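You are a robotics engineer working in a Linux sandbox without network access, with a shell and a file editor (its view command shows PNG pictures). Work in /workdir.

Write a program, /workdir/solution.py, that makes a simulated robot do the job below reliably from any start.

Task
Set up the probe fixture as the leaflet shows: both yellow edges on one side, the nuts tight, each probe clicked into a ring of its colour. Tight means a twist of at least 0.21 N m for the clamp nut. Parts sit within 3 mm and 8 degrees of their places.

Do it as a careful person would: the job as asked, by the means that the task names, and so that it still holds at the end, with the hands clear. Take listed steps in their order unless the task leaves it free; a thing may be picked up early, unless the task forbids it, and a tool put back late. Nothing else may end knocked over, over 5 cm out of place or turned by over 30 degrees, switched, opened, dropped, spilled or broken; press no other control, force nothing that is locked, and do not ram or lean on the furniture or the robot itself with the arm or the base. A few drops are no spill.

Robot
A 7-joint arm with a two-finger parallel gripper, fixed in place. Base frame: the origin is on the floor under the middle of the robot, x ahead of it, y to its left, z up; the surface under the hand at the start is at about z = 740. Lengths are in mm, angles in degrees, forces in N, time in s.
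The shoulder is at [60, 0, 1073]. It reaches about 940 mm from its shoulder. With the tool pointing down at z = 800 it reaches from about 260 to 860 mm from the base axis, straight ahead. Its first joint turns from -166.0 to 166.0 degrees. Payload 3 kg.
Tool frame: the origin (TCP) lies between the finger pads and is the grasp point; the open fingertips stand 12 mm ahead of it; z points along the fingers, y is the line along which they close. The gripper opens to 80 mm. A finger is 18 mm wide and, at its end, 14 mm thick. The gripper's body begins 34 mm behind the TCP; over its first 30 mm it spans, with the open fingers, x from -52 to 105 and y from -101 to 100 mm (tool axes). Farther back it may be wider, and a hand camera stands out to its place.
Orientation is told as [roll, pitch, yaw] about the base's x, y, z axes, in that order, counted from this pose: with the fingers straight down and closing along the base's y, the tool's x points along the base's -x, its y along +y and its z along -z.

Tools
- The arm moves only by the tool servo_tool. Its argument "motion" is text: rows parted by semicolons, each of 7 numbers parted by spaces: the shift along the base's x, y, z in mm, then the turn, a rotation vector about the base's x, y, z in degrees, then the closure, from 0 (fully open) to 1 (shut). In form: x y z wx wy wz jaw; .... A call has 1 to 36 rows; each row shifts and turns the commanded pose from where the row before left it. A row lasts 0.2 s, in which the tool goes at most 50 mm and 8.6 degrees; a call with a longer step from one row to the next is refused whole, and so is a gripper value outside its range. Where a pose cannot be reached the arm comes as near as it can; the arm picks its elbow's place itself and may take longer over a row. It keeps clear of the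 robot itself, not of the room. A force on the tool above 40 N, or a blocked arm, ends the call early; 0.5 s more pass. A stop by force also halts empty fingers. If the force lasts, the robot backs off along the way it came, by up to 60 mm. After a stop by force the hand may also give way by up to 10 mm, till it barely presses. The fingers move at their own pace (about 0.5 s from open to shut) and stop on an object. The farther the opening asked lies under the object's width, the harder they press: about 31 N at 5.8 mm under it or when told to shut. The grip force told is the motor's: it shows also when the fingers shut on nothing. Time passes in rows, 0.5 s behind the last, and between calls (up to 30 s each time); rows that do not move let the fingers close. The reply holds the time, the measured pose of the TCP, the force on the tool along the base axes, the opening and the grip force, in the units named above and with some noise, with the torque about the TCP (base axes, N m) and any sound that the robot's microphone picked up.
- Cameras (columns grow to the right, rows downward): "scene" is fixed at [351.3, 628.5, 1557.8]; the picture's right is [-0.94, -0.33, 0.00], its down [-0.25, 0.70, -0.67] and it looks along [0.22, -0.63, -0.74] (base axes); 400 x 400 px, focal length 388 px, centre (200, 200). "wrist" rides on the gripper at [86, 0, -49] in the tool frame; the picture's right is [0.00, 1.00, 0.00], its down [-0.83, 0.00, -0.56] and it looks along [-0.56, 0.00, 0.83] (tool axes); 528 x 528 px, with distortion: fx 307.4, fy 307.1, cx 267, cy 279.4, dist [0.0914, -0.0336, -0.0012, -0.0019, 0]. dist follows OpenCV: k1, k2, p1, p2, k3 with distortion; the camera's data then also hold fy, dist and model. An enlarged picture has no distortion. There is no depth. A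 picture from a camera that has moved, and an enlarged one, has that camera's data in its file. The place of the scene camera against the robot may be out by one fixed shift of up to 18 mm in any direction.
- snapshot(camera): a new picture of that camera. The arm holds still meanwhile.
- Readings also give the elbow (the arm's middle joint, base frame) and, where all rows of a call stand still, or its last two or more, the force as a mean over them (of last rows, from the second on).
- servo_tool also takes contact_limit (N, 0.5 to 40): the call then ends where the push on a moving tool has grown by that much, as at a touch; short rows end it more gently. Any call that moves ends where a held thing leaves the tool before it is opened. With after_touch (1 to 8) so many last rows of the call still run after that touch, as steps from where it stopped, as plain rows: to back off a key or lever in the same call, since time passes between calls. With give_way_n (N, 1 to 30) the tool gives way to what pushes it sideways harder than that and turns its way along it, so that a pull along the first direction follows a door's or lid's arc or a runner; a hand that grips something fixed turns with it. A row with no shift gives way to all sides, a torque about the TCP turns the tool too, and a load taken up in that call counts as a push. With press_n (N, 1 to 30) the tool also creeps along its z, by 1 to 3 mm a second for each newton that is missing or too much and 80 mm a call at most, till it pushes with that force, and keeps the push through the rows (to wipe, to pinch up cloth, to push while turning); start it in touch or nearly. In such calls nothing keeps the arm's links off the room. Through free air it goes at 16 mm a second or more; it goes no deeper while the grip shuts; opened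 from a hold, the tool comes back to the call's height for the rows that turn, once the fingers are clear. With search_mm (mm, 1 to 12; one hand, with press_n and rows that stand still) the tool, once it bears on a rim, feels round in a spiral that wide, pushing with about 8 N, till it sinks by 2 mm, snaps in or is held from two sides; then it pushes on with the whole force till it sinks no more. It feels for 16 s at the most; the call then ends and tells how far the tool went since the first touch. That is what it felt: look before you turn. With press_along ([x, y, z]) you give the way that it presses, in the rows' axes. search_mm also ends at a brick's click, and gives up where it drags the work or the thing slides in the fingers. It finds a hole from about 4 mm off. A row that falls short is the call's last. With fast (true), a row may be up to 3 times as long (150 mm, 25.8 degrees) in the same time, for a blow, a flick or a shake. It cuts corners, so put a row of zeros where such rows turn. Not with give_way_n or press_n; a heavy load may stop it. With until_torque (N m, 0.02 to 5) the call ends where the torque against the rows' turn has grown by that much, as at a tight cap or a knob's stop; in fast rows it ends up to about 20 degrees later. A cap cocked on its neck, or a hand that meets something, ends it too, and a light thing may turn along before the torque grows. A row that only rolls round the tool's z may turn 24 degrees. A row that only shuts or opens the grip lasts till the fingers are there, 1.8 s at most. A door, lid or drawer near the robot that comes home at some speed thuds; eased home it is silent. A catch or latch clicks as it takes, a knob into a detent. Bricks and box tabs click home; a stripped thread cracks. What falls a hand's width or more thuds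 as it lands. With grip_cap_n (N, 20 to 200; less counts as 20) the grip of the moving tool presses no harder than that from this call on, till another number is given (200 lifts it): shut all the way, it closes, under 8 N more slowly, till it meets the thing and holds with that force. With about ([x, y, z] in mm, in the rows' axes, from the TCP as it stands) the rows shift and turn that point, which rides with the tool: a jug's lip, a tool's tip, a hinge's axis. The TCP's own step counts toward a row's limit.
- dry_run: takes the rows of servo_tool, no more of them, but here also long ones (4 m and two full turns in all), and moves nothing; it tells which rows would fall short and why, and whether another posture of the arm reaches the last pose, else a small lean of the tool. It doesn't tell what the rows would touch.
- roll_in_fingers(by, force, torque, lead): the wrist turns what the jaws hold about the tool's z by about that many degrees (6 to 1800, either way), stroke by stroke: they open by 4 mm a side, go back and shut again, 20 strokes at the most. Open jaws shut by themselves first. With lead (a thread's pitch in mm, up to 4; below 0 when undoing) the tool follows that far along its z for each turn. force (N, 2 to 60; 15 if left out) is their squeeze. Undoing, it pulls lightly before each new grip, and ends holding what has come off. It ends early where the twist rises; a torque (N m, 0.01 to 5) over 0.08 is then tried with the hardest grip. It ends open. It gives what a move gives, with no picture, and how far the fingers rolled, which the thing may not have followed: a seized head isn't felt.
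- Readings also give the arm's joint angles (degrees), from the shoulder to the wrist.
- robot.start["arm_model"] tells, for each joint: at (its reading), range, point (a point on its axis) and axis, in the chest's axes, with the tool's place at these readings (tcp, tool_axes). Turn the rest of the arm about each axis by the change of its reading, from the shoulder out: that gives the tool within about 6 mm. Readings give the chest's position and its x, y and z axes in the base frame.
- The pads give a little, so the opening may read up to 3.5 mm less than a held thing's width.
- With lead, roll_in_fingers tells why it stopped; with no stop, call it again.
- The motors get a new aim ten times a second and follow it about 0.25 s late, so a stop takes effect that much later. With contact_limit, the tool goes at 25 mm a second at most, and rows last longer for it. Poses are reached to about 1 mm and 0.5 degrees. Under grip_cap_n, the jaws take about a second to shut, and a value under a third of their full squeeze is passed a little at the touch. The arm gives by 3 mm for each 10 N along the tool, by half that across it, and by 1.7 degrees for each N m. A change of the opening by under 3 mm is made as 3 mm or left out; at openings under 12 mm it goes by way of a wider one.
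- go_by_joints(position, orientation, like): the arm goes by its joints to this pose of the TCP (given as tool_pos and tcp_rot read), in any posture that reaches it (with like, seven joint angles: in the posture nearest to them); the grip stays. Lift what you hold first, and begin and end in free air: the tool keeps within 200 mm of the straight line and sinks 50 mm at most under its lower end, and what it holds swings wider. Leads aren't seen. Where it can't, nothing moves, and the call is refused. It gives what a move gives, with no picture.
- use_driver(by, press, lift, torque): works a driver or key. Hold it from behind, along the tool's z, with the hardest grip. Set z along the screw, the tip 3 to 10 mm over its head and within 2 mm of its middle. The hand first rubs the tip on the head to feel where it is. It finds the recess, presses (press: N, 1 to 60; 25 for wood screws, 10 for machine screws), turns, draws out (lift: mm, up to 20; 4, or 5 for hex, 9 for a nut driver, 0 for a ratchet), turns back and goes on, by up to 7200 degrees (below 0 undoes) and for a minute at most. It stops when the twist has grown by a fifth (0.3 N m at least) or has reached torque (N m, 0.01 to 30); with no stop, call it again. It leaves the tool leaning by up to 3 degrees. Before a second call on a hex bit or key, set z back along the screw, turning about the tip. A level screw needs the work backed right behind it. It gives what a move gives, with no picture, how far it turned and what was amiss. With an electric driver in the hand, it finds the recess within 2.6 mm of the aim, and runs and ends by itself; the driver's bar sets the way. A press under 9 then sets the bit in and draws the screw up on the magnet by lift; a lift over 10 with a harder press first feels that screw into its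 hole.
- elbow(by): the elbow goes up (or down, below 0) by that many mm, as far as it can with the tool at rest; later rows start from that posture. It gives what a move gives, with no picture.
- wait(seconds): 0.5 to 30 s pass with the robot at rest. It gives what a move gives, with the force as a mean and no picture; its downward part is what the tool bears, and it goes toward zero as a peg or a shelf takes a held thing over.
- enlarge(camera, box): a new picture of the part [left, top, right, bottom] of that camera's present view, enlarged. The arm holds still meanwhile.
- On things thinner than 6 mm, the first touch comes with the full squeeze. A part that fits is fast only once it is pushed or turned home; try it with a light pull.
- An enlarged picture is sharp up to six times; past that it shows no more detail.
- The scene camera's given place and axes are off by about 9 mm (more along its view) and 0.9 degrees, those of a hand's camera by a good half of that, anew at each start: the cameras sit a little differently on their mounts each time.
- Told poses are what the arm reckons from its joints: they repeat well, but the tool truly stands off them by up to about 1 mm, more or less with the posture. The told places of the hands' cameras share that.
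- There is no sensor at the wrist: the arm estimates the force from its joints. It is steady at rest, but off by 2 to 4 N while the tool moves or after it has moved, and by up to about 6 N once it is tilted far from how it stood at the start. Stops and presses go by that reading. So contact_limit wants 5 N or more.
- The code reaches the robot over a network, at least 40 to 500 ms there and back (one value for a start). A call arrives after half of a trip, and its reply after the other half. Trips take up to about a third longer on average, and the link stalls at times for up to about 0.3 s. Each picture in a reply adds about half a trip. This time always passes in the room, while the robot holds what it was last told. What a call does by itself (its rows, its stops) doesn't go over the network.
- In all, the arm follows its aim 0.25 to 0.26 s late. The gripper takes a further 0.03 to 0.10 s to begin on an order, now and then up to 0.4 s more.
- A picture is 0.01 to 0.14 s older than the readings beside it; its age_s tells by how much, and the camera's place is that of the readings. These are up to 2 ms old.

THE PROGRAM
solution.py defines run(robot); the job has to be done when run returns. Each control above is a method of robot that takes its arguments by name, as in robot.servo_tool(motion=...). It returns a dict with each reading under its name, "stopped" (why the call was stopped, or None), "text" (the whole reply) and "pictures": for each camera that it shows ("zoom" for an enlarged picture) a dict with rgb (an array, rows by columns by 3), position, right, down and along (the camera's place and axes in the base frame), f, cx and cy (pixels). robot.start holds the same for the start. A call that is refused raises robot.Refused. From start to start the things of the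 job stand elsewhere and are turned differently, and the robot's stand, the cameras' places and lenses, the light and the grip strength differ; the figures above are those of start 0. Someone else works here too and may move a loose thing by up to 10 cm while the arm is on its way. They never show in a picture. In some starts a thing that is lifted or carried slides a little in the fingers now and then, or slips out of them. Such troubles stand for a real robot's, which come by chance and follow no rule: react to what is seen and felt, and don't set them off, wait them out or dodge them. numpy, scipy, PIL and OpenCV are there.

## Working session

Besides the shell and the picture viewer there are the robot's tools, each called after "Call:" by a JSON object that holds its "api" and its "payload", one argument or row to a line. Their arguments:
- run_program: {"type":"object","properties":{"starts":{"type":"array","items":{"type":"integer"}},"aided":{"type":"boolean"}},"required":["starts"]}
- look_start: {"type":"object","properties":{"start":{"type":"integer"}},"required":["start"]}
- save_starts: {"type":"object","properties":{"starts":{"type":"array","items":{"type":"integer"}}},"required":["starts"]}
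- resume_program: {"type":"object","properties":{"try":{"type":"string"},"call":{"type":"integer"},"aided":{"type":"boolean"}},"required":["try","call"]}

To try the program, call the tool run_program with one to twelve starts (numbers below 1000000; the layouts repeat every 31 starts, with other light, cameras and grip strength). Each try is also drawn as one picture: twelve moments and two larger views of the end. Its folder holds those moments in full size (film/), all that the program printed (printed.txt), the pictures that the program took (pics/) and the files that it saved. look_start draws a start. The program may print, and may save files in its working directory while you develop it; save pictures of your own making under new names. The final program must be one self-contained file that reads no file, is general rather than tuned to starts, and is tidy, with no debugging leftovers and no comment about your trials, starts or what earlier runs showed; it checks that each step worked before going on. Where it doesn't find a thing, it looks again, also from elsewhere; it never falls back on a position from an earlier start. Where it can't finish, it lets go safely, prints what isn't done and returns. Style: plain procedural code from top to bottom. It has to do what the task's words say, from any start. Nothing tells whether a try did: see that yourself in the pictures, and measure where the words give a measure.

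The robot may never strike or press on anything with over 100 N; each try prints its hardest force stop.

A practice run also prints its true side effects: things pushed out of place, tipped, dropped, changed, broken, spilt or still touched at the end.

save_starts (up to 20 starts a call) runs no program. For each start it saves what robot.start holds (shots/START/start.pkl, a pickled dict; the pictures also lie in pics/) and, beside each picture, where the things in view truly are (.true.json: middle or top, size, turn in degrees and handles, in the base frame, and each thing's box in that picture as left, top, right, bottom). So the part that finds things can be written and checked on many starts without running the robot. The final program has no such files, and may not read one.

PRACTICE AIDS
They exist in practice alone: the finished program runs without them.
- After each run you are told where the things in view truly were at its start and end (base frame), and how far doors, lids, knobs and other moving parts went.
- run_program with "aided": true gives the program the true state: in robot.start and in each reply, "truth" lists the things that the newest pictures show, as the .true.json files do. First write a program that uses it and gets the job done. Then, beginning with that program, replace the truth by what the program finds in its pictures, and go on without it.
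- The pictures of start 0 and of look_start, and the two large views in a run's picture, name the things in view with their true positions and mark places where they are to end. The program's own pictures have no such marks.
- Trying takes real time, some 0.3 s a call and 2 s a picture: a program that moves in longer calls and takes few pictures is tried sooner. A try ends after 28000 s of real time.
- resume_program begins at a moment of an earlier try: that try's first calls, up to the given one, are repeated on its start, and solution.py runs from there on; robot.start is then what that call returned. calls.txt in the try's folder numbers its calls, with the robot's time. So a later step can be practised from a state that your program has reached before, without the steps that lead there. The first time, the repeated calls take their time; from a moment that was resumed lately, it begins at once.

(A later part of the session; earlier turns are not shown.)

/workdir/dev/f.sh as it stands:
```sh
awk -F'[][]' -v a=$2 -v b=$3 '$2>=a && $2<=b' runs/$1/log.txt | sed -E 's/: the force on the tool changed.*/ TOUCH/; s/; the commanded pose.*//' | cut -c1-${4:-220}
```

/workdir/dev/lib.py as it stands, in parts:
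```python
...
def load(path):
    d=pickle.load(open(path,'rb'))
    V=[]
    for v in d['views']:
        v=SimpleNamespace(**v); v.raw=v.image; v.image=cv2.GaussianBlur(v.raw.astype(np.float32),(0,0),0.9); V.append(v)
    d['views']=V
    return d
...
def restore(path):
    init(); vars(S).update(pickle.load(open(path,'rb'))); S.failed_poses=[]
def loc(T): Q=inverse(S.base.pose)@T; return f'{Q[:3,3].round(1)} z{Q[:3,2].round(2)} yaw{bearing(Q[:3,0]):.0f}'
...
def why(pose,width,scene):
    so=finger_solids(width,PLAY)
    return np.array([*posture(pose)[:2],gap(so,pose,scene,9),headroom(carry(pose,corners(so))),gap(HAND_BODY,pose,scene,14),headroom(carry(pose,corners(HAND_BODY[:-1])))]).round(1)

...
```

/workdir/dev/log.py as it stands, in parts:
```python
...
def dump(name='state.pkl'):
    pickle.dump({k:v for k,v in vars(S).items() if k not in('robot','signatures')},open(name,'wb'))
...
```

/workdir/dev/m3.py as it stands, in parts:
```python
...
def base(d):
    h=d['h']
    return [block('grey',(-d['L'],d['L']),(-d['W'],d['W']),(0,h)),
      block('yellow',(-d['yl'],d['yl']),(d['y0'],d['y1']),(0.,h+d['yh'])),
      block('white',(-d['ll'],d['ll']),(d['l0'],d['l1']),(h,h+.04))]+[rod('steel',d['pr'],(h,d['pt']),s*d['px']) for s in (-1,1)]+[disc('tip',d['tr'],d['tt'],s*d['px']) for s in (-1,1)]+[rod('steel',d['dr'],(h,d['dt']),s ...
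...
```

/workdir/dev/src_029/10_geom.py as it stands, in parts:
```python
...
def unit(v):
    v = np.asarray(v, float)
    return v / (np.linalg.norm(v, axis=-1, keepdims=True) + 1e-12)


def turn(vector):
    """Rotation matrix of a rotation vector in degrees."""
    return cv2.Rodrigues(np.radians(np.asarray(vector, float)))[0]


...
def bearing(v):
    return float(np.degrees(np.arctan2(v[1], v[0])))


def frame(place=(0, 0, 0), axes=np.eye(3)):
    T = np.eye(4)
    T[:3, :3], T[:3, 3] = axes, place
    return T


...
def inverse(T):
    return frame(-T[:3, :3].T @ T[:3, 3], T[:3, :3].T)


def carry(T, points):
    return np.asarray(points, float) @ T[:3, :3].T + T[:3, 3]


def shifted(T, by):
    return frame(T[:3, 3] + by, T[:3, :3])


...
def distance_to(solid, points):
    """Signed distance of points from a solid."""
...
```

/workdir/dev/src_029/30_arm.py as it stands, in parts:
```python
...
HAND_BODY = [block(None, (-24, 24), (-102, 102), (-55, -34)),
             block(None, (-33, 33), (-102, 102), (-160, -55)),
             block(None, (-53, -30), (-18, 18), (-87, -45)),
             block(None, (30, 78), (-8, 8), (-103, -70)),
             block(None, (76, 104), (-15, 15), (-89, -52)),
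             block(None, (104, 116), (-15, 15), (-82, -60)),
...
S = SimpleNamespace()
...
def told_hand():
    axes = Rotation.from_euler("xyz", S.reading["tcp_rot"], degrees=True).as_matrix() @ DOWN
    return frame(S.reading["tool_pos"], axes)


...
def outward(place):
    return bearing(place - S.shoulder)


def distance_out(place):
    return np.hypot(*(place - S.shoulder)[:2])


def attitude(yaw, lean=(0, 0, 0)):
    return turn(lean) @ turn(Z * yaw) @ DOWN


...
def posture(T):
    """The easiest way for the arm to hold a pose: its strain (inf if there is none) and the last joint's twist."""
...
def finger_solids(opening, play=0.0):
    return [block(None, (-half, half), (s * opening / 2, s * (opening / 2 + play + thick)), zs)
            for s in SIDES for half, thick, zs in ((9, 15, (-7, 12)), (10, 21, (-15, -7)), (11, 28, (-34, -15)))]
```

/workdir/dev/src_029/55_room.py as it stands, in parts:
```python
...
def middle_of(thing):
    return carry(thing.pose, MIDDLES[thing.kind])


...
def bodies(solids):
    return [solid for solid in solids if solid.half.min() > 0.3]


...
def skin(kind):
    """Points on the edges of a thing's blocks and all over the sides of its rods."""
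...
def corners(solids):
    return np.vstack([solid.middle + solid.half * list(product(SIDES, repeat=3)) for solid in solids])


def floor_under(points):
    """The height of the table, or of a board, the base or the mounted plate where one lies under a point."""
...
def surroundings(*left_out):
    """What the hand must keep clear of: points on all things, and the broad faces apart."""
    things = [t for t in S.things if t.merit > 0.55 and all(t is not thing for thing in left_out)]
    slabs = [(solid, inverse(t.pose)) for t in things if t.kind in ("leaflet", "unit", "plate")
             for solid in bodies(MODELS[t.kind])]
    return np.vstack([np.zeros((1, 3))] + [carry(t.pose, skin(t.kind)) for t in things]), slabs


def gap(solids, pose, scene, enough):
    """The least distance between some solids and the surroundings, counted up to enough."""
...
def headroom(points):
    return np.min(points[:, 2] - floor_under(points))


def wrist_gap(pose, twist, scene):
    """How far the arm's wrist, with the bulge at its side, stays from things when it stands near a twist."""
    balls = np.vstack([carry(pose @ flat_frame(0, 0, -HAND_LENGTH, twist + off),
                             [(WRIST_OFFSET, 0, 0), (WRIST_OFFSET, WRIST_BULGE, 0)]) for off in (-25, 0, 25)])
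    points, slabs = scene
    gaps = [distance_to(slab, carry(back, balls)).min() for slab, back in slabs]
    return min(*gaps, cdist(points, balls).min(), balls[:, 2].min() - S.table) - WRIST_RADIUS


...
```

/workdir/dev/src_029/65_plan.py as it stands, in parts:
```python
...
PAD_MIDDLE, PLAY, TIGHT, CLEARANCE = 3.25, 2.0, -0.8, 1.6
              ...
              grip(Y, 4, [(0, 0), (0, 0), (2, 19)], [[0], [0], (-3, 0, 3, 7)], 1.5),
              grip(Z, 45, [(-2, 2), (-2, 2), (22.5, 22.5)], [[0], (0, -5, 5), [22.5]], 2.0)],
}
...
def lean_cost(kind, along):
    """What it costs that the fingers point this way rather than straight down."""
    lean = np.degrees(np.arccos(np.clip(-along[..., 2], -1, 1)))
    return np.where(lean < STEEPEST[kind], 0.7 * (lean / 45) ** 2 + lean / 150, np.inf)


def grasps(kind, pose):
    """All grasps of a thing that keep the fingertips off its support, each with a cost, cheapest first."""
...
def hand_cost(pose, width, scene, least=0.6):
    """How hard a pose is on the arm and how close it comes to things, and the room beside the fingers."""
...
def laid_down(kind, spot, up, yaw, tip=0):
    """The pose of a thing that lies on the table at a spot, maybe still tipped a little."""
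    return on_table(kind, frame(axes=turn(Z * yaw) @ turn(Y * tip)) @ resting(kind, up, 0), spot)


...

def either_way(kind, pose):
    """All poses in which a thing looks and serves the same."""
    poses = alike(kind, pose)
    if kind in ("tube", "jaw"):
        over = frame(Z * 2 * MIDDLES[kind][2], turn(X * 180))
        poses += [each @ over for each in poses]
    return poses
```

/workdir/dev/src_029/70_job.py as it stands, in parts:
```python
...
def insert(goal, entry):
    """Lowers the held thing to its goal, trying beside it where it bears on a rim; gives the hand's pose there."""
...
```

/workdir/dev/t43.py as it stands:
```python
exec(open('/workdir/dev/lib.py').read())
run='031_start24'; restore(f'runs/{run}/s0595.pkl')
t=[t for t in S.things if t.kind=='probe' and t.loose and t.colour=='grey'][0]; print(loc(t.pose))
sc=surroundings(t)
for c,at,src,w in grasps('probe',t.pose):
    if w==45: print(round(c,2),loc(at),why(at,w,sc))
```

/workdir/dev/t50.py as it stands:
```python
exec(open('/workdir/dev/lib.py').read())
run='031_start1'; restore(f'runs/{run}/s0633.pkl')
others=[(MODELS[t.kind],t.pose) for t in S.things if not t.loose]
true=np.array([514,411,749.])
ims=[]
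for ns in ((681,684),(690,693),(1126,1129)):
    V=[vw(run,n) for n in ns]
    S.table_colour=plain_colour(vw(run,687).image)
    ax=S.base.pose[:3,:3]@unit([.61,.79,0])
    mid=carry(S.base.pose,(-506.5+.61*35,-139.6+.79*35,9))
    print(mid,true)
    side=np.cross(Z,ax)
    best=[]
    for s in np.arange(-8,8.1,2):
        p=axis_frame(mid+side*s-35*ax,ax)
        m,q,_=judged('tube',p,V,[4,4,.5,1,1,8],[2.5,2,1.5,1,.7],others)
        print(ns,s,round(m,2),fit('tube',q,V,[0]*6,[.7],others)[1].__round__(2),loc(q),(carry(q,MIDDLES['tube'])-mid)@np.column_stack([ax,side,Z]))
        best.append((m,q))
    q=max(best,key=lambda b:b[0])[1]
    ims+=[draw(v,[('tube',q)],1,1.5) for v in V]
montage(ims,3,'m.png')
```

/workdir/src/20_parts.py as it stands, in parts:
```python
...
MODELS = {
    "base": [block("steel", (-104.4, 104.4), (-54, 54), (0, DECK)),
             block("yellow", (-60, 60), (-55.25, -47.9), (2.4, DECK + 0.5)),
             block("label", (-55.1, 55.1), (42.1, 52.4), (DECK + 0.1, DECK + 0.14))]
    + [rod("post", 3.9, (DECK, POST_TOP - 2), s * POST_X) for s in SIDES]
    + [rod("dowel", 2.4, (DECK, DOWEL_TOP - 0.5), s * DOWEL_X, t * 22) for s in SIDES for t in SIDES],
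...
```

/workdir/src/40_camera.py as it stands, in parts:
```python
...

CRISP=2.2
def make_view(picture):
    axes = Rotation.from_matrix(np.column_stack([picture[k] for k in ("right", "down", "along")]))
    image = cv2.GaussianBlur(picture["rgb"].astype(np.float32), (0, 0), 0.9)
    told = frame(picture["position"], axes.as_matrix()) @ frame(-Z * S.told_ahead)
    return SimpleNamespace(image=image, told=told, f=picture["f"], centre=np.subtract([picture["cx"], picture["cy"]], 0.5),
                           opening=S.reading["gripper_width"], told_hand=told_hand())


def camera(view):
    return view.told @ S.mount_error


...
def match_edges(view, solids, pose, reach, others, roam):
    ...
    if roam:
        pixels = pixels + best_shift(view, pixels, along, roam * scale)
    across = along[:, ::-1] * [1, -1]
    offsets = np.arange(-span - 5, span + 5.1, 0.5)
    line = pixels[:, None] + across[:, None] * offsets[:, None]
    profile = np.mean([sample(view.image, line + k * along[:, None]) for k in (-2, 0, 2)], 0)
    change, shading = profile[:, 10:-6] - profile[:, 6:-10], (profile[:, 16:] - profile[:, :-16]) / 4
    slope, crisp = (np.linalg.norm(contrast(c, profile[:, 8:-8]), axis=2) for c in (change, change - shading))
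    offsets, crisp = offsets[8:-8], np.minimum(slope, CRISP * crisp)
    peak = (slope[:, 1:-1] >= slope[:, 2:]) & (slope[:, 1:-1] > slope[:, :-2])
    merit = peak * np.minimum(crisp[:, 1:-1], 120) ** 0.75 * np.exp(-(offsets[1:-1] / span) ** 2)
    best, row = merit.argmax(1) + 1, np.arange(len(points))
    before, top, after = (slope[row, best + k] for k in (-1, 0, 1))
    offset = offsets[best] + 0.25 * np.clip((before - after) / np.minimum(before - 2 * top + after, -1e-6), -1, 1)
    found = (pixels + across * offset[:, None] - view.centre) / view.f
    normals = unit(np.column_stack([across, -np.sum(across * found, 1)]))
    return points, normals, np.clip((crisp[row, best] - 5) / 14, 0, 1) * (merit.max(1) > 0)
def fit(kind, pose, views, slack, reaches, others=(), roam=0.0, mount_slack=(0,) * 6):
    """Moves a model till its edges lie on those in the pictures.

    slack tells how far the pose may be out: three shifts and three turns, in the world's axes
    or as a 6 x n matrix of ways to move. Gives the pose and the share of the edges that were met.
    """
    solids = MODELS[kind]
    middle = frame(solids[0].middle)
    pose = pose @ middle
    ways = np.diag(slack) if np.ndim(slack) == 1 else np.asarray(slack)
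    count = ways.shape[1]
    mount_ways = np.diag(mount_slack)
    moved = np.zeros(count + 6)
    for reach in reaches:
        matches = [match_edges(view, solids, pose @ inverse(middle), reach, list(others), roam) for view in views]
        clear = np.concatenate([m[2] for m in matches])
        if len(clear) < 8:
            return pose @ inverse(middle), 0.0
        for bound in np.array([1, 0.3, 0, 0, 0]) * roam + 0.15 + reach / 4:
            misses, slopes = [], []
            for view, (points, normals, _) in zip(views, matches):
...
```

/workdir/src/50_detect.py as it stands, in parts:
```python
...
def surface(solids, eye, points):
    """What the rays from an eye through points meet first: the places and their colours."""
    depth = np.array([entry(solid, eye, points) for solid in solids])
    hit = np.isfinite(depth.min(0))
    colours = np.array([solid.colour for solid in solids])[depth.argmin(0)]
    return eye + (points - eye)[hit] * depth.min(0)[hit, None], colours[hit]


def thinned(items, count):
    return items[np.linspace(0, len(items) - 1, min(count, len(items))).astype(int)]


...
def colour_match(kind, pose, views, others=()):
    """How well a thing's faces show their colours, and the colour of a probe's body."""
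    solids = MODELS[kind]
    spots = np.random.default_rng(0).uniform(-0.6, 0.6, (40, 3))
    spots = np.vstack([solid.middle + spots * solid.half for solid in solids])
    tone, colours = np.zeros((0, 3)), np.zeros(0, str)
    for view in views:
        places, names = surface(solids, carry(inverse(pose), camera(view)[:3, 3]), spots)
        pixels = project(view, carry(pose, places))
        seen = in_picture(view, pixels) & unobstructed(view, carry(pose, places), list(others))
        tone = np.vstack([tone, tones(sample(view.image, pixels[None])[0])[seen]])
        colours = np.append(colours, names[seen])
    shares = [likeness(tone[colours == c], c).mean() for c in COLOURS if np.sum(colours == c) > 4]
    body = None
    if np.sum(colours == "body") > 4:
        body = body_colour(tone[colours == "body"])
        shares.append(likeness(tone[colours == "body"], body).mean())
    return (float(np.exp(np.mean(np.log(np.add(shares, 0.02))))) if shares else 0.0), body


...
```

View /workdir/m.png

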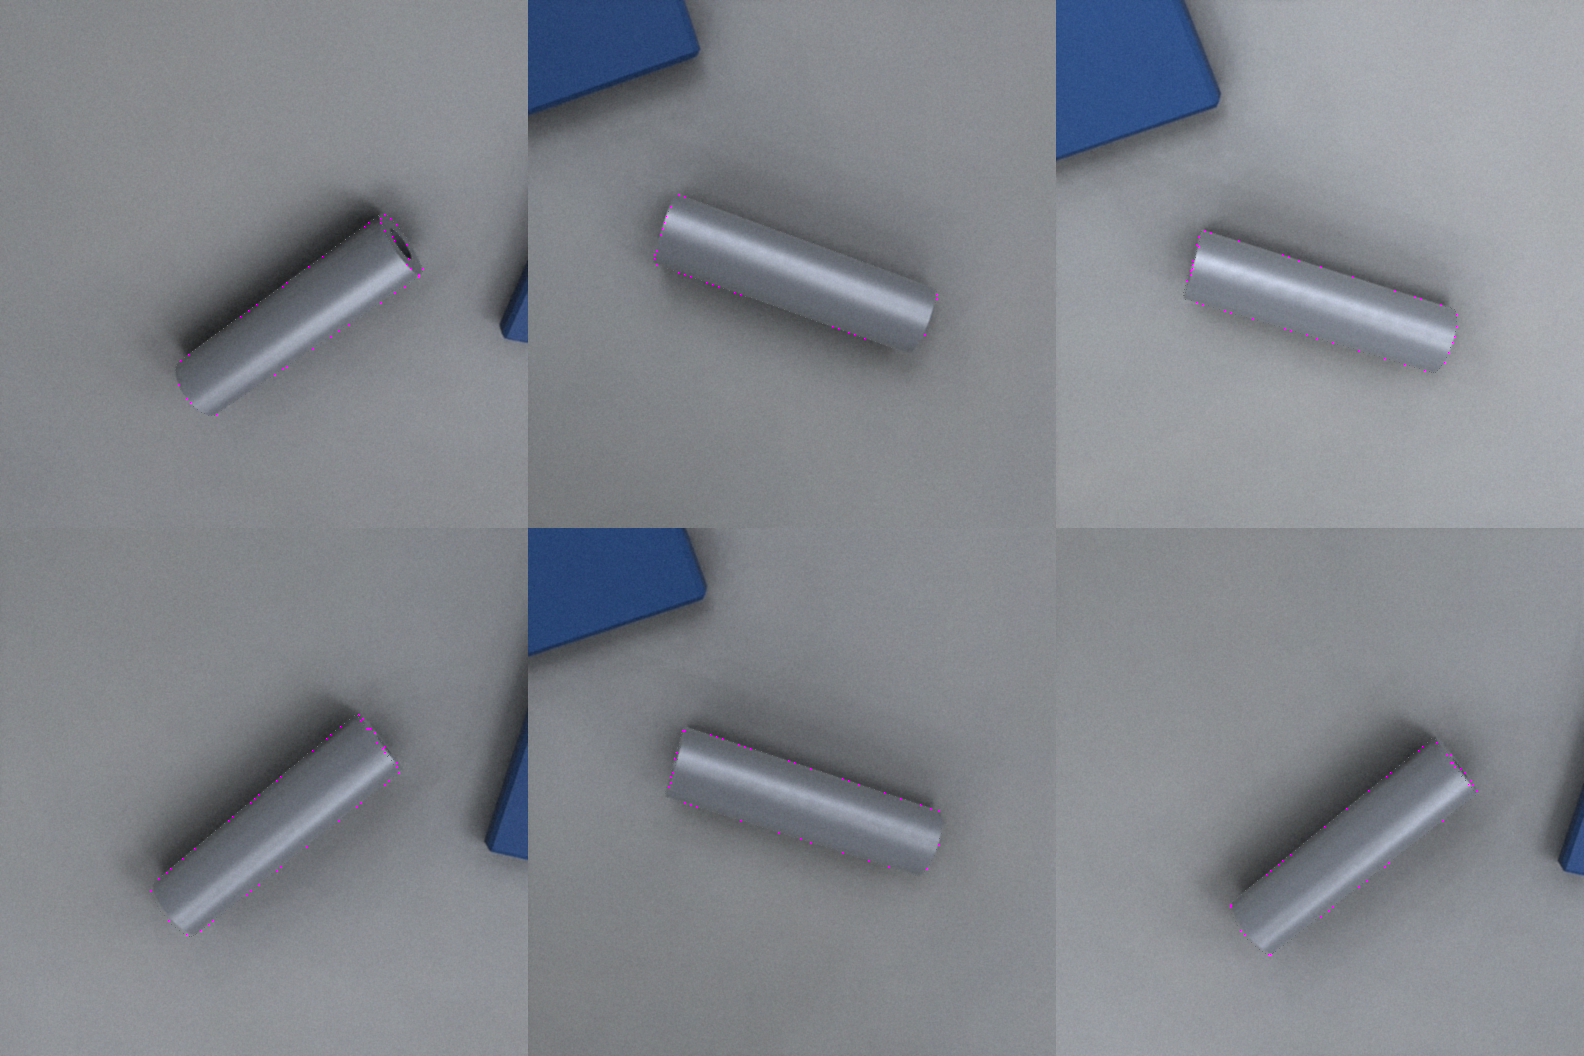

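```bash
cd /workdir; cat > /tmp/e1.py <<'E'
import sys; sys.path.insert(0,'dev'); from ed import *
sub('40_camera.py','''

CRISP=2.2
def make_view''','''

def make_view''')
sub('40_camera.py','CRISP * crisp','2.2 * crisp')
sub('40_camera.py','''    return SimpleNamespace(image=image, told=told, f=picture["f"], centre=np.subtract([picture["cx"], picture["cy"]], 0.5),
                           opening=S.reading["gripper_width"], told_hand=told_hand())''','''    centre = np.subtract([picture["cx"], picture["cy"]], 0.5)
    return SimpleNamespace(image=image, told=told, f=picture["f"], centre=centre,
                           opening=S.reading["gripper_width"], told_hand=told_hand())''')
sub('50_detect.py','''    solids = MODELS[kind]
    spots = np.random.default_rng(0).uniform(-0.6, 0.6, (40, 3))
    spots = np.vstack([solid.middle + spots * solid.half for solid in solids])
    tone, colours = np.zeros((0, 3)), np.zeros(0, str)
    for view in views:
        places, names = surface(solids, carry(inverse(pose), camera(view)[:3, 3]), spots)
''','''    spots = np.random.default_rng(0).uniform(-0.6, 0.6, (40, 3))
    tone, colours = np.zeros((0, 3)), np.zeros(0, str)
    for view in views:
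        eye = carry(inverse(pose), camera(view)[:3, 3])
        solids = [s for s in MODELS[kind] if s.half.min() > 0.3 or abs(unit(eye - s.middle)[s.half.argmin()]) > 0.25]
        places, names = surface(solids, eye, np.vstack([solid.middle + spots * solid.half for solid in solids]))
''')
sub('55_room.py','''def wrist_gap(''','''def sunken(kind, pose):
    """Whether a thing would stand partly inside the table or something fixed, as no real one can."""
    points = carry(pose, skin(kind)[distance_to(MODELS[kind][0], skin(kind)) < 0.1])
    depths = [distance_to(solid, carry(inverse(thing.pose), points))
              for thing in S.things if not thing.loose for solid in bodies(MODELS[thing.kind])]
    return np.mean(np.min(depths + [points[:, 2] - S.table], axis=0) < -2.5) > 0.06


def wrist_gap(''')
E
python /tmp/e1.py; cat > dev/t51.py <<'E'
exec(open('/workdir/dev/lib.py').read())
D=pickle.load(open('/tmp/exset.pkl','rb'))
last=None; res=Counter()
for r in D:
    if last!=(r.run,r.state): restore(f'runs/{r.run}/s{r.state:04d}.pkl'); last=(r.run,r.state)
    s=sunken(r.kind,S.base.pose@r.local)
    res[r.kind,r.ok,s]+=1
    if r.ok and s: print(r.run,r.n,r.kind,r.local[:3,3].round(),r.local[:3,2],r.merit)
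print(sorted(res.items()))
E
python dev/t51.py; python dev/t50.py | grep ' 0.0 '
```

```text
031_start1 1381 tube [-41. -37.  18.] [ 1.   -0.    0.01] 0.52
031_start1 2044 tube [31. 48. 13.] [ 1.   -0.    0.05] 0.63
031_start1 2072 tube [105. -15.   2.] [0.03 1.   0.01] 0.64
031_start1 3142 probe [282. -57.  10.] [-0.97 -0.24 -0.01] 0.64
[(('jaw', False, np.False_), 2), (('jaw', True, np.False_), 59), (('nut', False, np.False_), 3), (('nut', True, np.False_), 75), (('plate', False, np.True_), 2), (('plate', True, np.False_), 28), (('probe', False, np.False_), 5), (('probe', False, np.True_), 4), (('probe', True, np.False_), 332), (('probe', True, np.True_), 1), (('tube', False, np.False_), 14), (('tube', False, np.True_), 31), (('tube', True, np.False_), 56), (('tube', True, np.True_), 3), (('unit', False, np.False_), 11), (('unit', True, np.False_), 26)]
(681, 684) 0.0 0.74 0.82 [-506.3 -140.6    8.3] z[0.61 0.79 0.  ] yaw52 [-0.56 -0.75 -0.49]
(690, 693) 0.0 0.54 0.7 [-506.5 -140.9    8.7] z[ 0.61  0.79 -0.  ] yaw-128 [-0.97 -0.74 -0.26]
(1126, 1129) 0.0 0.65 0.78 [-506.2 -140.8    8.6] z[0.61 0.79 0.  ] yaw53 [-0.76 -1.   -0.39]
```

```bash
cd /workdir; python dev/t43.py | awk 'NR<=80' | cut -c1-150; bash dev/f.sh 031_start24 596 700 200 | head -60
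```

```text
[ -0.6 -63.4   6.2] z[1.   0.05 0.  ] yaw-161
3.22 [ 22.2 -67.1  13.7] z[ 0.  0. -1.] yaw93 [  0.1 173.    0.8   1.6  -9.  -28.3]
3.22 [ 22.2 -67.1  13.7] z[ 0.  0. -1.] yaw-87 [  0.    8.    0.8   1.6 -10.    6.6]
3.22 [ 22.2 -67.1  13.7] z[ 0.  0. -1.] yaw93 [  0.1 173.    0.8   1.6  -9.  -28.3]
3.22 [ 22.2 -67.1  13.7] z[ 0.  0. -1.] yaw-87 [  0.    8.    0.8   1.6 -10.    6.6]
3.29 [ 22.1 -66.7  14.8] z[ 0.01 -0.13 -0.99] yaw-87 [ 0.   5.   0.4  1.6 -9.2  0.1]
3.29 [ 22.1 -66.7  14.8] z[ 0.01 -0.13 -0.99] yaw93 [  0.1 176.    0.4   1.6 -10.3 -20. ]
3.29 [ 22.1 -66.7  14.8] z[ 0.01 -0.13 -0.99] yaw-87 [ 0.   5.   0.4  1.6 -9.2  0.1]
3.29 [ 22.1 -66.7  14.8] z[ 0.01 -0.13 -0.99] yaw93 [  0.1 176.    0.4   1.6 -10.3 -20. ]
3.4 [ 22.1 -66.3  15.6] z[ 0.02 -0.26 -0.97] yaw-87 [  0.    5.   -0.    1.6 -20.4  -8.1]
3.4 [ 22.1 -66.3  15.6] z[ 0.02 -0.26 -0.97] yaw-87 [  0.    5.   -0.    1.6 -20.4  -8.1]
3.4 [ 22.1 -66.3  15.6] z[ 0.02 -0.26 -0.97] yaw93 [  0.2 176.   -0.    1.6 -20.4 -18.6]
3.4 [ 22.1 -66.3  15.6] z[ 0.02 -0.26 -0.97] yaw93 [  0.2 176.   -0.    1.6 -20.4 -18.6]
3.55 [ 22.1 -65.9  16.2] z[ 0.02 -0.38 -0.92] yaw-87 [  0.    5.   -0.4   1.6 -30.4 -17.7]
3.55 [ 22.1 -65.9  16.2] z[ 0.02 -0.38 -0.92] yaw93 [  0.2 176.   -0.4   1.6 -30.4 -24.6]
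3.55 [ 22.1 -65.9  16.2] z[ 0.02 -0.38 -0.92] yaw93 [  0.2 176.   -0.4   1.6 -30.4 -24.6]
3.55 [ 22.1 -65.9  16.2] z[ 0.02 -0.38 -0.92] yaw-87 [  0.    5.   -0.4   1.6 -30.4 -17.7]
3.73 [ 21.8 -60.5  16.6] z[ 0.03 -0.5  -0.87] yaw-87 [  0.    5.   -4.9   1.6 -32.9 -28.6]
3.73 [ 21.8 -60.5  16.6] z[ 0.03 -0.5  -0.87] yaw93 [  0.2 176.   -4.9   1.6 -32.9  -4.4]
3.73 [ 21.8 -60.5  16.6] z[ 0.03 -0.5  -0.87] yaw-87 [  0.    5.   -4.9   1.6 -32.9 -28.6]
3.73 [ 21.8 -60.5  16.6] z[ 0.03 -0.5  -0.87] yaw93 [  0.2 176.   -4.9   1.6 -32.9  -4.4]
3.74 [ 22.1 -65.5  16.6] z[ 0.03 -0.5  -0.87] yaw-87 [  0.    5.   -0.8   1.6 -32.9 -28.6]
3.74 [ 22.1 -65.5  16.6] z[ 0.03 -0.5  -0.87] yaw93 [  0.2 176.   -0.8   1.6 -32.9  -4.4]
3.74 [ 22.1 -65.5  16.6] z[ 0.03 -0.5  -0.87] yaw93 [  0.2 176.   -0.8   1.6 -32.9  -4.4]
3.74 [ 22.1 -65.5  16.6] z[ 0.03 -0.5  -0.87] yaw-87 [  0.    5.   -0.8   1.6 -32.9 -28.6]
3.96 [ 21.8 -60.2  16.7] z[ 0.03 -0.61 -0.79] yaw-87 [  0.    5.   -5.2   1.6 -32.9 -26.6]
3.96 [ 21.8 -60.2  16.7] z[ 0.03 -0.61 -0.79] yaw-87 [  0.    5.   -5.2   1.6 -32.9 -26.6]
3.96 [ 21.8 -60.2  16.7] z[ 0.03 -0.61 -0.79] yaw93 [  0.2 182.   -5.2   1.6 -32.9 -19.4]
3.96 [ 21.8 -60.2  16.7] z[ 0.03 -0.61 -0.79] yaw93 [  0.2 182.   -5.2   1.6 -32.9 -19.4]
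4.22 [ 21.8 -59.9  17.1] z[ 0.04 -0.71 -0.71] yaw-87 [  0.    5.   -7.6   0.9 -33.   -2.6]
4.22 [ 21.8 -59.9  17.1] z[ 0.04 -0.71 -0.71] yaw93 [  0.2 182.   -7.6   0.9 -33.  -33.7]
4.22 [ 21.8 -59.9  17.1] z[ 0.04 -0.71 -0.71] yaw93 [  0.2 182.   -7.6   0.9 -33.  -33.7]
4.22 [ 21.8 -59.9  17.1] z[ 0.04 -0.71 -0.71] yaw-87 [  0.    5.   -7.6   0.9 -33.   -2.6]
4.22 [ 22.  -64.4  17.8] z[-0.04  0.71 -0.71] yaw93 [   inf -106.    -4.4    1.6   14.    12.1]
4.22 [ 22.  -64.4  17.8] z[-0.04  0.71 -0.71] yaw93 [   inf -106.    -4.4    1.6   14.    12.1]
4.22 [ 22.  -64.4  17.8] z[-0.04  0.71 -0.71] yaw-87 [   inf -106.    -4.4    1.6   14.   -21.8]
4.22 [ 22.  -64.4  17.8] z[-0.04  0.71 -0.71] yaw-87 [   inf -106.    -4.4    1.6   14.   -21.8]
4.24 [ 22.1 -65.2  16.7] z[ 0.03 -0.61 -0.79] yaw-87 [  0.    5.   -1.3   1.6 -33.  -26.6]
4.24 [ 22.1 -65.2  16.7] z[ 0.03 -0.61 -0.79] yaw93 [  0.2 182.   -1.3   1.6 -33.  -19.4]
4.24 [ 22.1 -65.2  16.7] z[ 0.03 -0.61 -0.79] yaw93 [  0.2 182.   -1.3   1.6 -33.  -19.4]
4.24 [ 22.1 -65.2  16.7] z[ 0.03 -0.61 -0.79] yaw-87 [  0.    5.   -1.3   1.6 -33.  -26.6]
4.24 [ 22.  -64.1  19.7] z[-0.03  0.61 -0.79] yaw93 [   inf -106.    -3.5    1.6   14.    23.1]
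4.24 [ 22.  -64.1  19.7] z[-0.03  0.61 -0.79] yaw-87 [   inf -106.    -3.5    1.6   14.    -3.3]
4.24 [ 22.  -64.1  19.7] z[-0.03  0.61 -0.79] yaw93 [   inf -106.    -3.5    1.6   14.    23.1]
4.24 [ 22.  -64.1  19.7] z[-0.03  0.61 -0.79] yaw-87 [   inf -106.    -3.5    1.6   14.    -3.3]
[601] examine probe grey True 0.84 [ -0.6 -62.9   5.8] z[1.   0.05 0.  ] yaw-107.8
[601] TROUBLE in fetch the hand cannot get at the probe hand [ 40.8 -63.8 176. ] z[-0.14  0.01 -0.99] yaw174.1 [37.0, 9.1, -45.8, 135.8, 23.1, 40.5, 69.7]
[605]  fit follow_fixture plate 0.99 d [-0.06 -0.46  0.17] w [ 0.  0. -0.]
[608] survey [315.  40.   0.] 160 probe red:92 brown:79 blue:69 black:61 grey:84
[611] survey [ 0. -0. 94.] 130 probe red:92 brown:79 blue:69 black:61 grey:84
[614] survey [315.  40.   0.] 225 probe red:92 brown:79 blue:69 grey:84 black:76
[617] survey [200. 170.   0.] 225 probe red:92 brown:79 blue:69 grey:84 black:76
[620] survey [ 430. -140.    0.] 225 probe red:92 brown:79 blue:69 grey:84 black:76
[623] survey [480. 190.   0.] 225 probe red:92 brown:79 blue:69 grey:84 black:76
[626] survey [ 120. -130.    0.] 225 probe red:92 brown:79 blue:69 grey:84 black:76
[629] survey [-0. 90.  0.] 225 probe red:92 brown:79 blue:69 grey:84 black:76
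[632] survey [   0. -260.    0.] 225 probe red:92 brown:79 blue:69 grey:84 black:76
[635] survey [-120. -130.    0.] 225 probe red:92 brown:79 blue:69 grey:84 black:76
[638] survey [-200.  170.    0.] 225 probe red:92 brown:79 blue:69 grey:84 black:76
[641] survey [-315.   40.    0.] 225 probe red:92 brown:79 blue:69 grey:84 black:76
[644] survey [-430. -140.    0.] 225 probe red:92 brown:79 blue:69 grey:84 black:76
[647] survey [-480.  190.    0.] 225 probe red:92 brown:79 blue:69 grey:84 black:76
[650] survey [315.  40.   0.] 160 probe red:92 brown:79 blue:69 grey:84 black:76
[653] survey [200. 170.   0.] 160 probe red:92 brown:79 blue:69 grey:84 black:76
[656] survey [ 430. -140.    0.] 160 probe red:92 brown:79 blue:69 grey:84 black:76
[659] survey [480. 190.   0.] 160 probe red:92 brown:79 blue:69 grey:84 black:76
[662] survey [ 120. -130.    0.] 160 probe red:92 brown:79 blue:69 grey:84 black:76
[665] survey [-0. 90.  0.] 160 probe red:92 brown:79 blue:69 grey:84 black:76
[668] survey [   0. -260.    0.] 160 probe red:92 brown:79 blue:69 grey:84 black:76
[671] survey [-120. -130.    0.] 160 probe red:92 brown:79 blue:69 grey:84 black:76
[674] survey [-200.  170.    0.] 160 probe red:92 brown:79 blue:69 grey:84 black:76
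[677] survey [-315.   40.    0.] 160 probe red:92 brown:79 blue:69 grey:84 black:76
[680] survey [-430. -140.    0.] 160 probe red:92 brown:79 blue:69 grey:84 black:76
[683] survey [-480.  190.    0.] 160 probe red:92 brown:79 blue:69 grey:84 black:76
[683] TROUBLE in locate no grey probe is to be seen hand [-433.9  114.3  268.9] z[-0.09  0.14 -0.99] yaw-58.4 [32.2, 43.8, -1.4, 65.1, 1.3, 61.7, -0.8]
[687]  fit follow_fixture plate 0.92 d [0.13 0.52 0.06] w [0. 0. 0.]
[693] examine probe grey True 0.83 [ -0.7 -62.9   6.2] z[1.   0.04 0.  ] yaw-143.9
[693] TROUBLE in fetch the hand cannot get at the probe hand [ 40.9 -61.8 175.3] z[-0.13  0.01 -0.99] yaw173.6 [8.9, 7.0, -17.6, 135.8, 15.7, 39.2, 75.5]
[697]  fit follow_fixture plate 0.99 d [ 0.07 -0.26  0.09] w [ 0.  0. -0.]
[700] survey [315.  40.   0.] 160 probe red:92 brown:79 blue:69 grey:83 black:76
```

```bash
cd /workdir; python dev/t43.py | grep -E 'z\[-0\.[0-9 ]+ 0\.' | sort -u | cut -c1-150; python - <<'E'
exec(open('/workdir/dev/lib.py').read())
restore('runs/031_start24/s0595.pkl'); print(S.base.pose[:3,3],bearing(S.base.pose[:3,0]),distance_out(S.base.pose[:3,3]),outward(S.base.pose[:3,3]))
for f in sorted(glob.glob('runs/0[23]*_start*/end.pkl')):
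    try:
        restore(f); print(f.split('/')[1],round(distance_out(S.base.pose[:3,3])),round(bearing(S.base.pose[:3,1])-outward(S.base.pose[:3,3])),end='; ')
    except Exception as e: pass
E
```

```text
4.22 [ 22.  -64.4  17.8] z[-0.04  0.71 -0.71] yaw-87 [   inf -106.    -4.4    1.6   14.   -21.8]
4.22 [ 22.  -64.4  17.8] z[-0.04  0.71 -0.71] yaw93 [   inf -106.    -4.4    1.6   14.    12.1]
4.24 [ 22.  -64.1  19.7] z[-0.03  0.61 -0.79] yaw-87 [   inf -106.    -3.5    1.6   14.    -3.3]
4.24 [ 22.  -64.1  19.7] z[-0.03  0.61 -0.79] yaw93 [   inf -106.    -3.5    1.6   14.    23.1]
[618.69 -23.   739.51] -89.98808643698273 559.2662797289204 -2.3673209436553098
021_start0 562 3; 021_start1 564 7; 021_start4 637 -11; 021_start6 567 8; 022_start1 563 7; 022_start15 559 2; 022_start21 559 2; 022_start26 629 3; 022_start28 565 8; 022_start7 562 3; 023_start0 562 3; 023_start1 563 7; 023_start21 566 -8; 023_start6 567 8; 024_start0 561 3; 024_start1 562 8; 024_start12 638 -11; 024_start21 565 -7; 024_start25 560 -3; 024_start29 637 -11; 024_start4 637 -10; 024_start7 561 2; 025_start19 639 -11; 025_start21 566 -8; 025_start3 561 -2; 025_start4 637 -11; 026_start0 562 2; 026_start12 637 -10; 026_start2 562 -7; 026_start22 638 -11; 026_start23 559 2; 026_start5 565 8; 027_start10 628 3; 027_start12 633 -13; 027_start14 575 -13; 027_start16 564 7; 027_start17 565 -7; 027_start18 627 -2; 027_start5 565 7; 027_start8 560 2; 031_start1 563 7; 031_start10 627 3; 031_start124 560 2; 031_start16 562 7; 031_start24 559 2; 031_start27 628 -2; 031_start30 575 13; 031_start8 559 2; 
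```

```bash
cd /workdir; sed -i 's/\[\[0\], (0, -5, 5), \[22.5\]\]/[[0], (0, -4, 4, -7, 7), [22.5]]/' src/65_plan.py; cat > dev/t52.py <<'E'
exec(open('/workdir/dev/lib.py').read())
run='031_start24'; restore(f'runs/{run}/s0595.pkl')
kind=sys.argv[1]
t=[t for t in S.things if t.kind=='probe' and t.loose and t.colour=='grey'][0]
def feasible(t):
    sc=surroundings(t); own=(skin(t.kind),[])
    for c,at,src,w in grasps(t.kind,t.pose):
        if np.isfinite(hand_cost(at,w,sc,TIGHT)[0]) and gap(HAND_BODY+finger_solids(w+2*PLAY),inverse(src)@at,own,2)>=1.5: return round(c,1),w,loc(at)
print(feasible(t))
t.kind=kind
rng=np.random.default_rng(0); n=0; bad=0; out=[]
while n<60:
    p=carry(S.base.pose,(rng.uniform(-125,125),rng.uniform(-80,80),0)); p[2]=floor_under(p[None]+Z*20)[0]
    up=X if kind=='probe' else [Z,X,-Z][rng.integers(3)]
    t.pose=laid_down(kind,p,up,rng.uniform(0,360))
    if gap(bodies(MODELS[kind]),shifted(t.pose,Z*1.),surroundings(t),2)<0 or sunken(kind,t.pose): continue
    n+=1; f=feasible(t); bad+=f is None; out.append((t.pose,f))
    if f is None: print(carry(inverse(S.base.pose),middle_of(t)).round(),loc(t.pose))
print(bad,n); pickle.dump(out,open(f'/tmp/t52_{kind}.pkl','wb'))
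E
(python dev/t52.py probe > /tmp/a.txt &  python dev/t52.py nut > /tmp/b.txt; wait); cat /tmp/a.txt /tmp/b.txt
```

```text
None
[-75.  71.   6.] [-96.9  51.5   5.8] z[0.75 0.66 0.  ] yaw0
[-22.  51.  20.] [-1.1 30.6 19.8] z[-0.71  0.7   0.  ] yaw0
[115. -21.   6.] [124.2 -48.3   5.8] z[-0.32  0.95  0.  ] yaw0
[66. 66.  6.] [45.7 86.7  5.8] z[ 0.72 -0.7   0.  ] yaw0
[ 84. -19.  20.] [ 58.  -32.2  19.8] z[0.89 0.46 0.  ] yaw0
[-91. -30.  20.] [-62.5 -36.2  19.8] z[-0.98  0.21  0.  ] yaw0
[ 56. -67.   6.] [ 33.3 -84.2   5.8] z[0.8 0.6 0. ] yaw0
[-8. 52. 20.] [18.  39.6 19.8] z[-0.91  0.42  0.  ] yaw0
8 60
None
[32. 68. 14.] [35.1 77.9 13.9] z[-0.28 -0.96  0.  ] yaw0
[32. 73. 14.] [24.3 66.6 13.9] z[0.73 0.68 0.  ] yaw0
[-23.  66.   7.] [-23.4  65.6  17. ] z[ 0.  0. -1.] yaw105
[-46. -51.  28.] [-39.2 -43.5  27.9] z[-0.68 -0.73  0.  ] yaw0
[-26.  66.   7.] [-26.1  65.6  17. ] z[ 0.  0. -1.] yaw-68
[ 1. 41. 28.] [-0.6 30.7 27.9] z[0.15 0.99 0.  ] yaw0
[-81.  28.  21.] [-81.1  28.   31. ] z[ 0.  0. -1.] yaw-139
[-26. -43.  28.] [-18.5 -49.   27.9] z[-0.79  0.62  0.  ] yaw0
[-26. -48.  28.] [-31.4 -39.4  27.9] z[ 0.56 -0.83  0.  ] yaw0
[-122.   -3.   10.] [-122.    -2.7    0. ] z[0. 0. 1.] yaw80
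10 60
```

```bash
cd /workdir; cat > /tmp/e2.py <<'E'
import sys; sys.path.insert(0,'dev'); from ed import *
sub('65_plan.py','''def either_way(''','''def ways_out(thing):
    """Level shifts along which a thing can slide into the open, each with a cost, cheapest first."""
    scene, solids, found = surroundings(thing), bodies(MODELS[thing.kind]), []
    own = carry(thing.pose, thinned(skin(thing.kind), 60))
    raised_points = scene[0][scene[0][:, 2] > own[:, 2].min() + 3, :2]
    for along in turn(Z * bearing(thing.pose[:3, 2])) @ np.array([turn(Z * yaw) @ X for yaw in range(0, 360, 15)]).T.T[..., None]:
        along = along[:, 0]
        for far in range(5, 150, 5):
            if gap(solids, shifted(thing.pose, far * along + Z), scene, 1) < -1:
                break
            free = cdist((own + far * along)[:, :2], raised_points).min()
            if free > 30:
                found.append((far / 50, (far + 10) * along))
                break
    return sorted(found, key=lambda way_out: way_out[0])


def way_to_shove(thing):
    """The best stroke of the shut fingers to sweep a thing into the open: their first pose and their shift."""
    scene, own = surroundings(thing), carry(thing.pose, skin(thing.kind))
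    tips = corners(finger_solids(0)[::3])
    leans = [0 * X] + [turn(Z * yaw) @ X * lean for yaw in range(0, 360, 45) for lean in (12, 24, 36)]
    best = (np.inf, None, None)
    for (cost, shift), yaw, lean in product(ways_out(thing)[:8], range(0, 360, 30), leans):
        axes, along = attitude(bearing(S.base.pose[:3, 0]) + yaw, lean), unit(shift)
        rim = tips @ axes.T
        sole = rim[rim[:, 2] < rim[:, 2].min() + 1].mean(0)
        behind = middle_of(thing) - sole
        behind += along * ((own @ along).min() - 3 - ((behind + rim[tips[:, 2] > 0]) @ along).max())
        behind[2] += CLEARANCE - headroom(behind + rim)
        on_top = middle_of(thing) - sole - 2 * along + Z * (own[:, 2].max() - middle_of(thing)[2] - 1.5)
        for place, extra in ((behind, 0), (on_top, 2)):
            total = cost + extra + lean_cost("jaw", axes[:, 2])
            for share in (0, 1, 0.5):
                if total < best[0]:
                    total += hand_cost(frame(place + share * shift, axes), -PLAY, scene)[0] / 3
            if total < best[0]:
                best = (total, frame(place, axes), shift)
    return best


def either_way(''')
E
python /tmp/e2.py; cat > dev/t53.py <<'E'
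exec(open('/workdir/dev/lib.py').read())
run='031_start24'; restore(f'runs/{run}/s0595.pkl')
kind=sys.argv[1]
t=[t for t in S.things if t.kind=='probe' and t.loose and t.colour=='grey'][0]
cases=[t.pose]*(kind=='probe')+[p for p,f in pickle.load(open(f'/tmp/t52_{kind}.pkl','rb')) if f is None]
t.kind=kind
for t.pose in cases:
    t0=time.time(); w=ways_out(t); c,at,sh=way_to_shove(t)
    print(carry(inverse(S.base.pose),middle_of(t)).round(),len(w),round(c,2),at is not None and (loc(at),(sh@S.base.pose[:3,:3]).round()),round(time.time()-t0,1))
E
(python dev/t53.py probe > /tmp/a.txt 2>&1 &  python dev/t53.py nut > /tmp/b.txt 2>&1; wait); cat /tmp/a.txt /tmp/b.txt
```

```text
[ 28. -62.   6.] 11 inf False 9.2
[-75.  71.   6.] 10 1.74 ('[-85.7  39.1  30.6] z[-0.   -0.59 -0.81] yaw-90', array([14., 43.,  0.])) 6.0
[-22.  51.  20.] 12 3.77 ('[-29.5  47.2  44. ] z[-0.42 -0.42 -0.81] yaw-84', array([-0., 40.,  0.])) 7.1
[115. -21.   6.] 14 2.15 ('[ 97.8 -32.2  30.6] z[-0.59  0.   -0.81] yaw-180', array([41., 28.,  0.])) 6.6
[66. 66.  6.] 11 2.06 ('[84.3 47.8 35.3] z[ 0.42 -0.42 -0.81] yaw-96', array([-26.,  43.,   0.])) 6.6
[ 84. -19.  20.] 9 inf False 5.7
[-91. -30.  20.] 13 5.37 ('[-89.  -29.1  39.3] z[ 0.    0.59 -0.81] yaw90', array([-67., -21.,   0.])) 7.0
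[ 56. -67.   6.] 11 2.37 ('[ 84.4 -43.9  32.7] z[-0.42  0.42 -0.81] yaw117', array([-52., -39.,   0.])) 7.2
[-8. 52. 20.] 12 3.31 ('[-15.3  48.2  44. ] z[-0.42 -0.42 -0.81] yaw-84', array([-12.,  33.,   0.])) 5.6
[32. 68. 14.] 11 1.27 ('[28.3 51.4 30.2] z[-0.   -0.41 -0.91] yaw-90', array([11., 38.,  0.])) 4.0
[32. 73. 14.] 12 1.3 ('[25.7 50.7 30.2] z[-0.   -0.41 -0.91] yaw-90', array([10., 33.,  0.])) 5.2
[-23.  66.   7.] 11 2.27 ('[-3.9 45.8 30.6] z[-0.   -0.59 -0.81] yaw-90', array([-42.,  42.,   0.])) 8.9
[-46. -51.  28.] 12 3.6 ('[-37.8 -47.1  60.1] z[ 0.42  0.42 -0.81] yaw96', array([ -9., -39.,   0.])) 8.5
[-26.  66.   7.] 11 2.39 ('[-6.6 45.9 30.6] z[-0.   -0.59 -0.81] yaw-90', array([-42.,  42.,   0.])) 8.1
[ 1. 41. 28.] 10 inf False 4.9
[-81.  28.  21.] 9 inf False 7.7
[-26. -43.  28.] 8 inf False 6.5
[-26. -48.  28.] 12 3.84 ('[-26.9 -42.7  55. ] z[ 0.    0.41 -0.91] yaw90', array([ 22., -33.,   0.])) 5.9
[-122.   -3.   10.] 7 4.51 ('[-121.2   -0.8   30.5] z[ 0.59 -0.   -0.81] yaw0', array([-23., -87.,   0.])) 8.4
```

```bash
cd /workdir; cat > dev/t54.py <<'E'
exec(open('/workdir/dev/lib.py').read())
run='031_start24'; restore(f'runs/{run}/s0595.pkl')
t=[t for t in S.things if t.kind=='probe' and t.loose and t.colour=='grey'][0]
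sc=surroundings(t); B=S.base.pose
print([(round(c,1),(s@B[:3,:3]).round()) for c,s in ways_out(t)])
for yaw in (90,270,60,120,0):
  for lean in (0,12,18,24,30,36):
    ax=attitude(bearing(B[:3,0])+yaw,B[:3,0]*lean)
    p=frame(carry(B,(22,-64,26)),ax); print(yaw,lean,loc(p),why(p,0,sc),round(wrist_gap(p,posture(p)[1],sc)))
for c,at,src,w in grasps('probe',t.pose):
    if w==45 and (at[:3,2]@B[:3,1])>0.05 and at[:3,0]@B[:3,1]<0: print(round(c,2),loc(at),why(at,w,sc))
E
python dev/t54.py | uniq
```

```text
[(0.6, array([  2., -40.,   0.])), (0.7, array([-20., -40.,   0.])), (0.7, array([ -9., -44.,   0.])), (0.7, array([ 14., -43.,   0.])), (0.8, array([ 27., -42.,   0.])), (0.9, array([-37., -41.,   0.])), (0.9, array([ 41., -37.,   0.])), (1.1, array([-54., -35.,   0.])), (1.3, array([ 67., -34.,   0.])), (2.0, array([-105.,  -34.,    0.])), (2.2, array([117., -25.,   0.]))]
90 0 [ 22. -64.  26.] z[ 0.  0. -1.] yaw-90 [  0.    5.   -0.3   0.   -6.  -23. ] 90
90 12 [ 22. -64.  26.] z[-0.    0.21 -0.98] yaw-90 [  0.1  53.    1.1   2.1  -4.2 -13. ] 73
90 18 [ 22. -64.  26.] z[-0.    0.31 -0.95] yaw-90 [ 0.2 86.   1.6  3.4 -0.5 -8.8] 77
90 24 [ 22. -64.  26.] z[-0.    0.41 -0.91] yaw-90 [  0.7 116.    2.1   4.7   5.9  31.2] 80
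90 30 [ 22. -64.  26.] z[ 0.    0.5  -0.87] yaw-90 [  1.1 128.    2.3   6.1  12.6  19. ] 89
90 36 [ 22. -64.  26.] z[ 0.    0.59 -0.81] yaw-90 [   inf -106.     2.4    7.6   14.     6.4] 84
270 0 [ 22. -64.  26.] z[ 0.  0. -1.] yaw90 [  0.1 173.   -0.3   0.  -12.  -16. ] 100
270 12 [ 22. -64.  26.] z[-0.    0.21 -0.98] yaw90 [  0.2 137.    1.1   2.1  -1.3  -1.3] 110
270 18 [ 22. -64.  26.] z[-0.    0.31 -0.95] yaw90 [  0.3 107.    1.6   3.4   4.9   4.9] 98
270 24 [ 22. -64.  26.] z[-0.    0.41 -0.91] yaw90 [  0.7 -64.    2.1   4.7  10.4  10.4] 80
270 30 [ 22. -64.  26.] z[ 0.    0.5  -0.87] yaw90 [  1.1 -52.    2.3   6.1  14.   15. ] 89
270 36 [ 22. -64.  26.] z[ 0.    0.59 -0.81] yaw90 [   inf -106.     2.4    7.6   14.    31.3] 98
60 0 [ 22. -64.  26.] z[ 0.  0. -1.] yaw-120 [  0.  -25.   -0.5   0.  -26.6 -23. ] 90
60 12 [ 22. -64.  26.] z[-0.    0.21 -0.98] yaw-121 [  0.1  23.    1.1   1.9 -13.  -19.8] 73
60 18 [ 22. -64.  26.] z[-0.    0.31 -0.95] yaw-121 [  0.2  56.    1.6   3.  -10.  -13.5] 77
60 24 [ 22. -64.  26.] z[-0.    0.41 -0.91] yaw-122 [ 0.7 86.   2.1  4.2 -7.2 -7.7] 80
60 30 [ 22. -64.  26.] z[ 0.    0.5  -0.87] yaw-124 [ 1.1 98.   2.3  5.5 -4.8 -2.7] 89
60 36 [ 22. -64.  26.] z[ 0.    0.59 -0.81] yaw-126 [   inf -106.     2.4    6.7    0.1    1.7] 69
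120 0 [ 22. -64.  26.] z[ 0.  0. -1.] yaw-60 [  0.   35.   -0.5   0.  -20.9 -23. ] 90
120 12 [ 22. -64.  26.] z[-0.    0.21 -0.98] yaw-59 [  0.1  83.    1.1   1.9 -10.1 -19.8] 73
120 18 [ 22. -64.  26.] z[-0.    0.31 -0.95] yaw-59 [  0.2 116.    1.6   3.  -10.  -13.5] 77
120 24 [ 22. -64.  26.] z[-0.    0.41 -0.91] yaw-58 [  0.7 146.    2.1   4.2  -6.8  -7.7] 80
120 30 [ 22. -64.  26.] z[ 0.    0.5  -0.87] yaw-56 [  1.1 158.    2.3   5.5  -4.   -2.7] 89
120 36 [ 22. -64.  26.] z[ 0.    0.59 -0.81] yaw-54 [   inf -106.     2.4    6.7    0.1    1.7] 112
0 0 [ 22. -64.  26.] z[ 0.  0. -1.] yaw180 [  0.  -85.   -0.5   0.  -13.   46. ] 90
0 12 [ 22. -64.  26.] z[-0.    0.21 -0.98] yaw180 [  0.1 -37.    1.1   3.8  -5.8 -13.5] 73
0 18 [ 22. -64.  26.] z[-0.    0.31 -0.95] yaw180 [  0.2  -4.    1.6   5.8 -10.   -4.1] 77
0 24 [ 22. -64.  26.] z[-0.    0.41 -0.91] yaw180 [ 0.7 26.   2.1  8.  -7.5  4.5] 80
0 30 [ 22. -64.  26.] z[ 0.    0.5  -0.87] yaw180 [ 1.1 38.   2.3  7.1 -6.9  4.4] 89
0 36 [ 22. -64.  26.] z[ 0.    0.59 -0.81] yaw180 [   inf -106.     2.4    6.3    0.1   -6.4] 68
3.29 [ 22.3 -69.6  14.8] z[-0.    0.13 -0.99] yaw-87 [  0.   32.    1.8   1.6  -5.1 -27.8]
3.68 [ 22.3 -70.   15.6] z[-0.01  0.26 -0.97] yaw-87 [ 0.1 80.   1.   1.6  2.5 38.9]
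4.22 [ 22.  -64.4  17.8] z[-0.04  0.71 -0.71] yaw-87 [   inf -106.    -4.4    1.6   14.   -21.8]
4.24 [ 22.  -64.1  19.7] z[-0.03  0.61 -0.79] yaw-87 [   inf -106.    -3.5    1.6   14.    -3.3]
```

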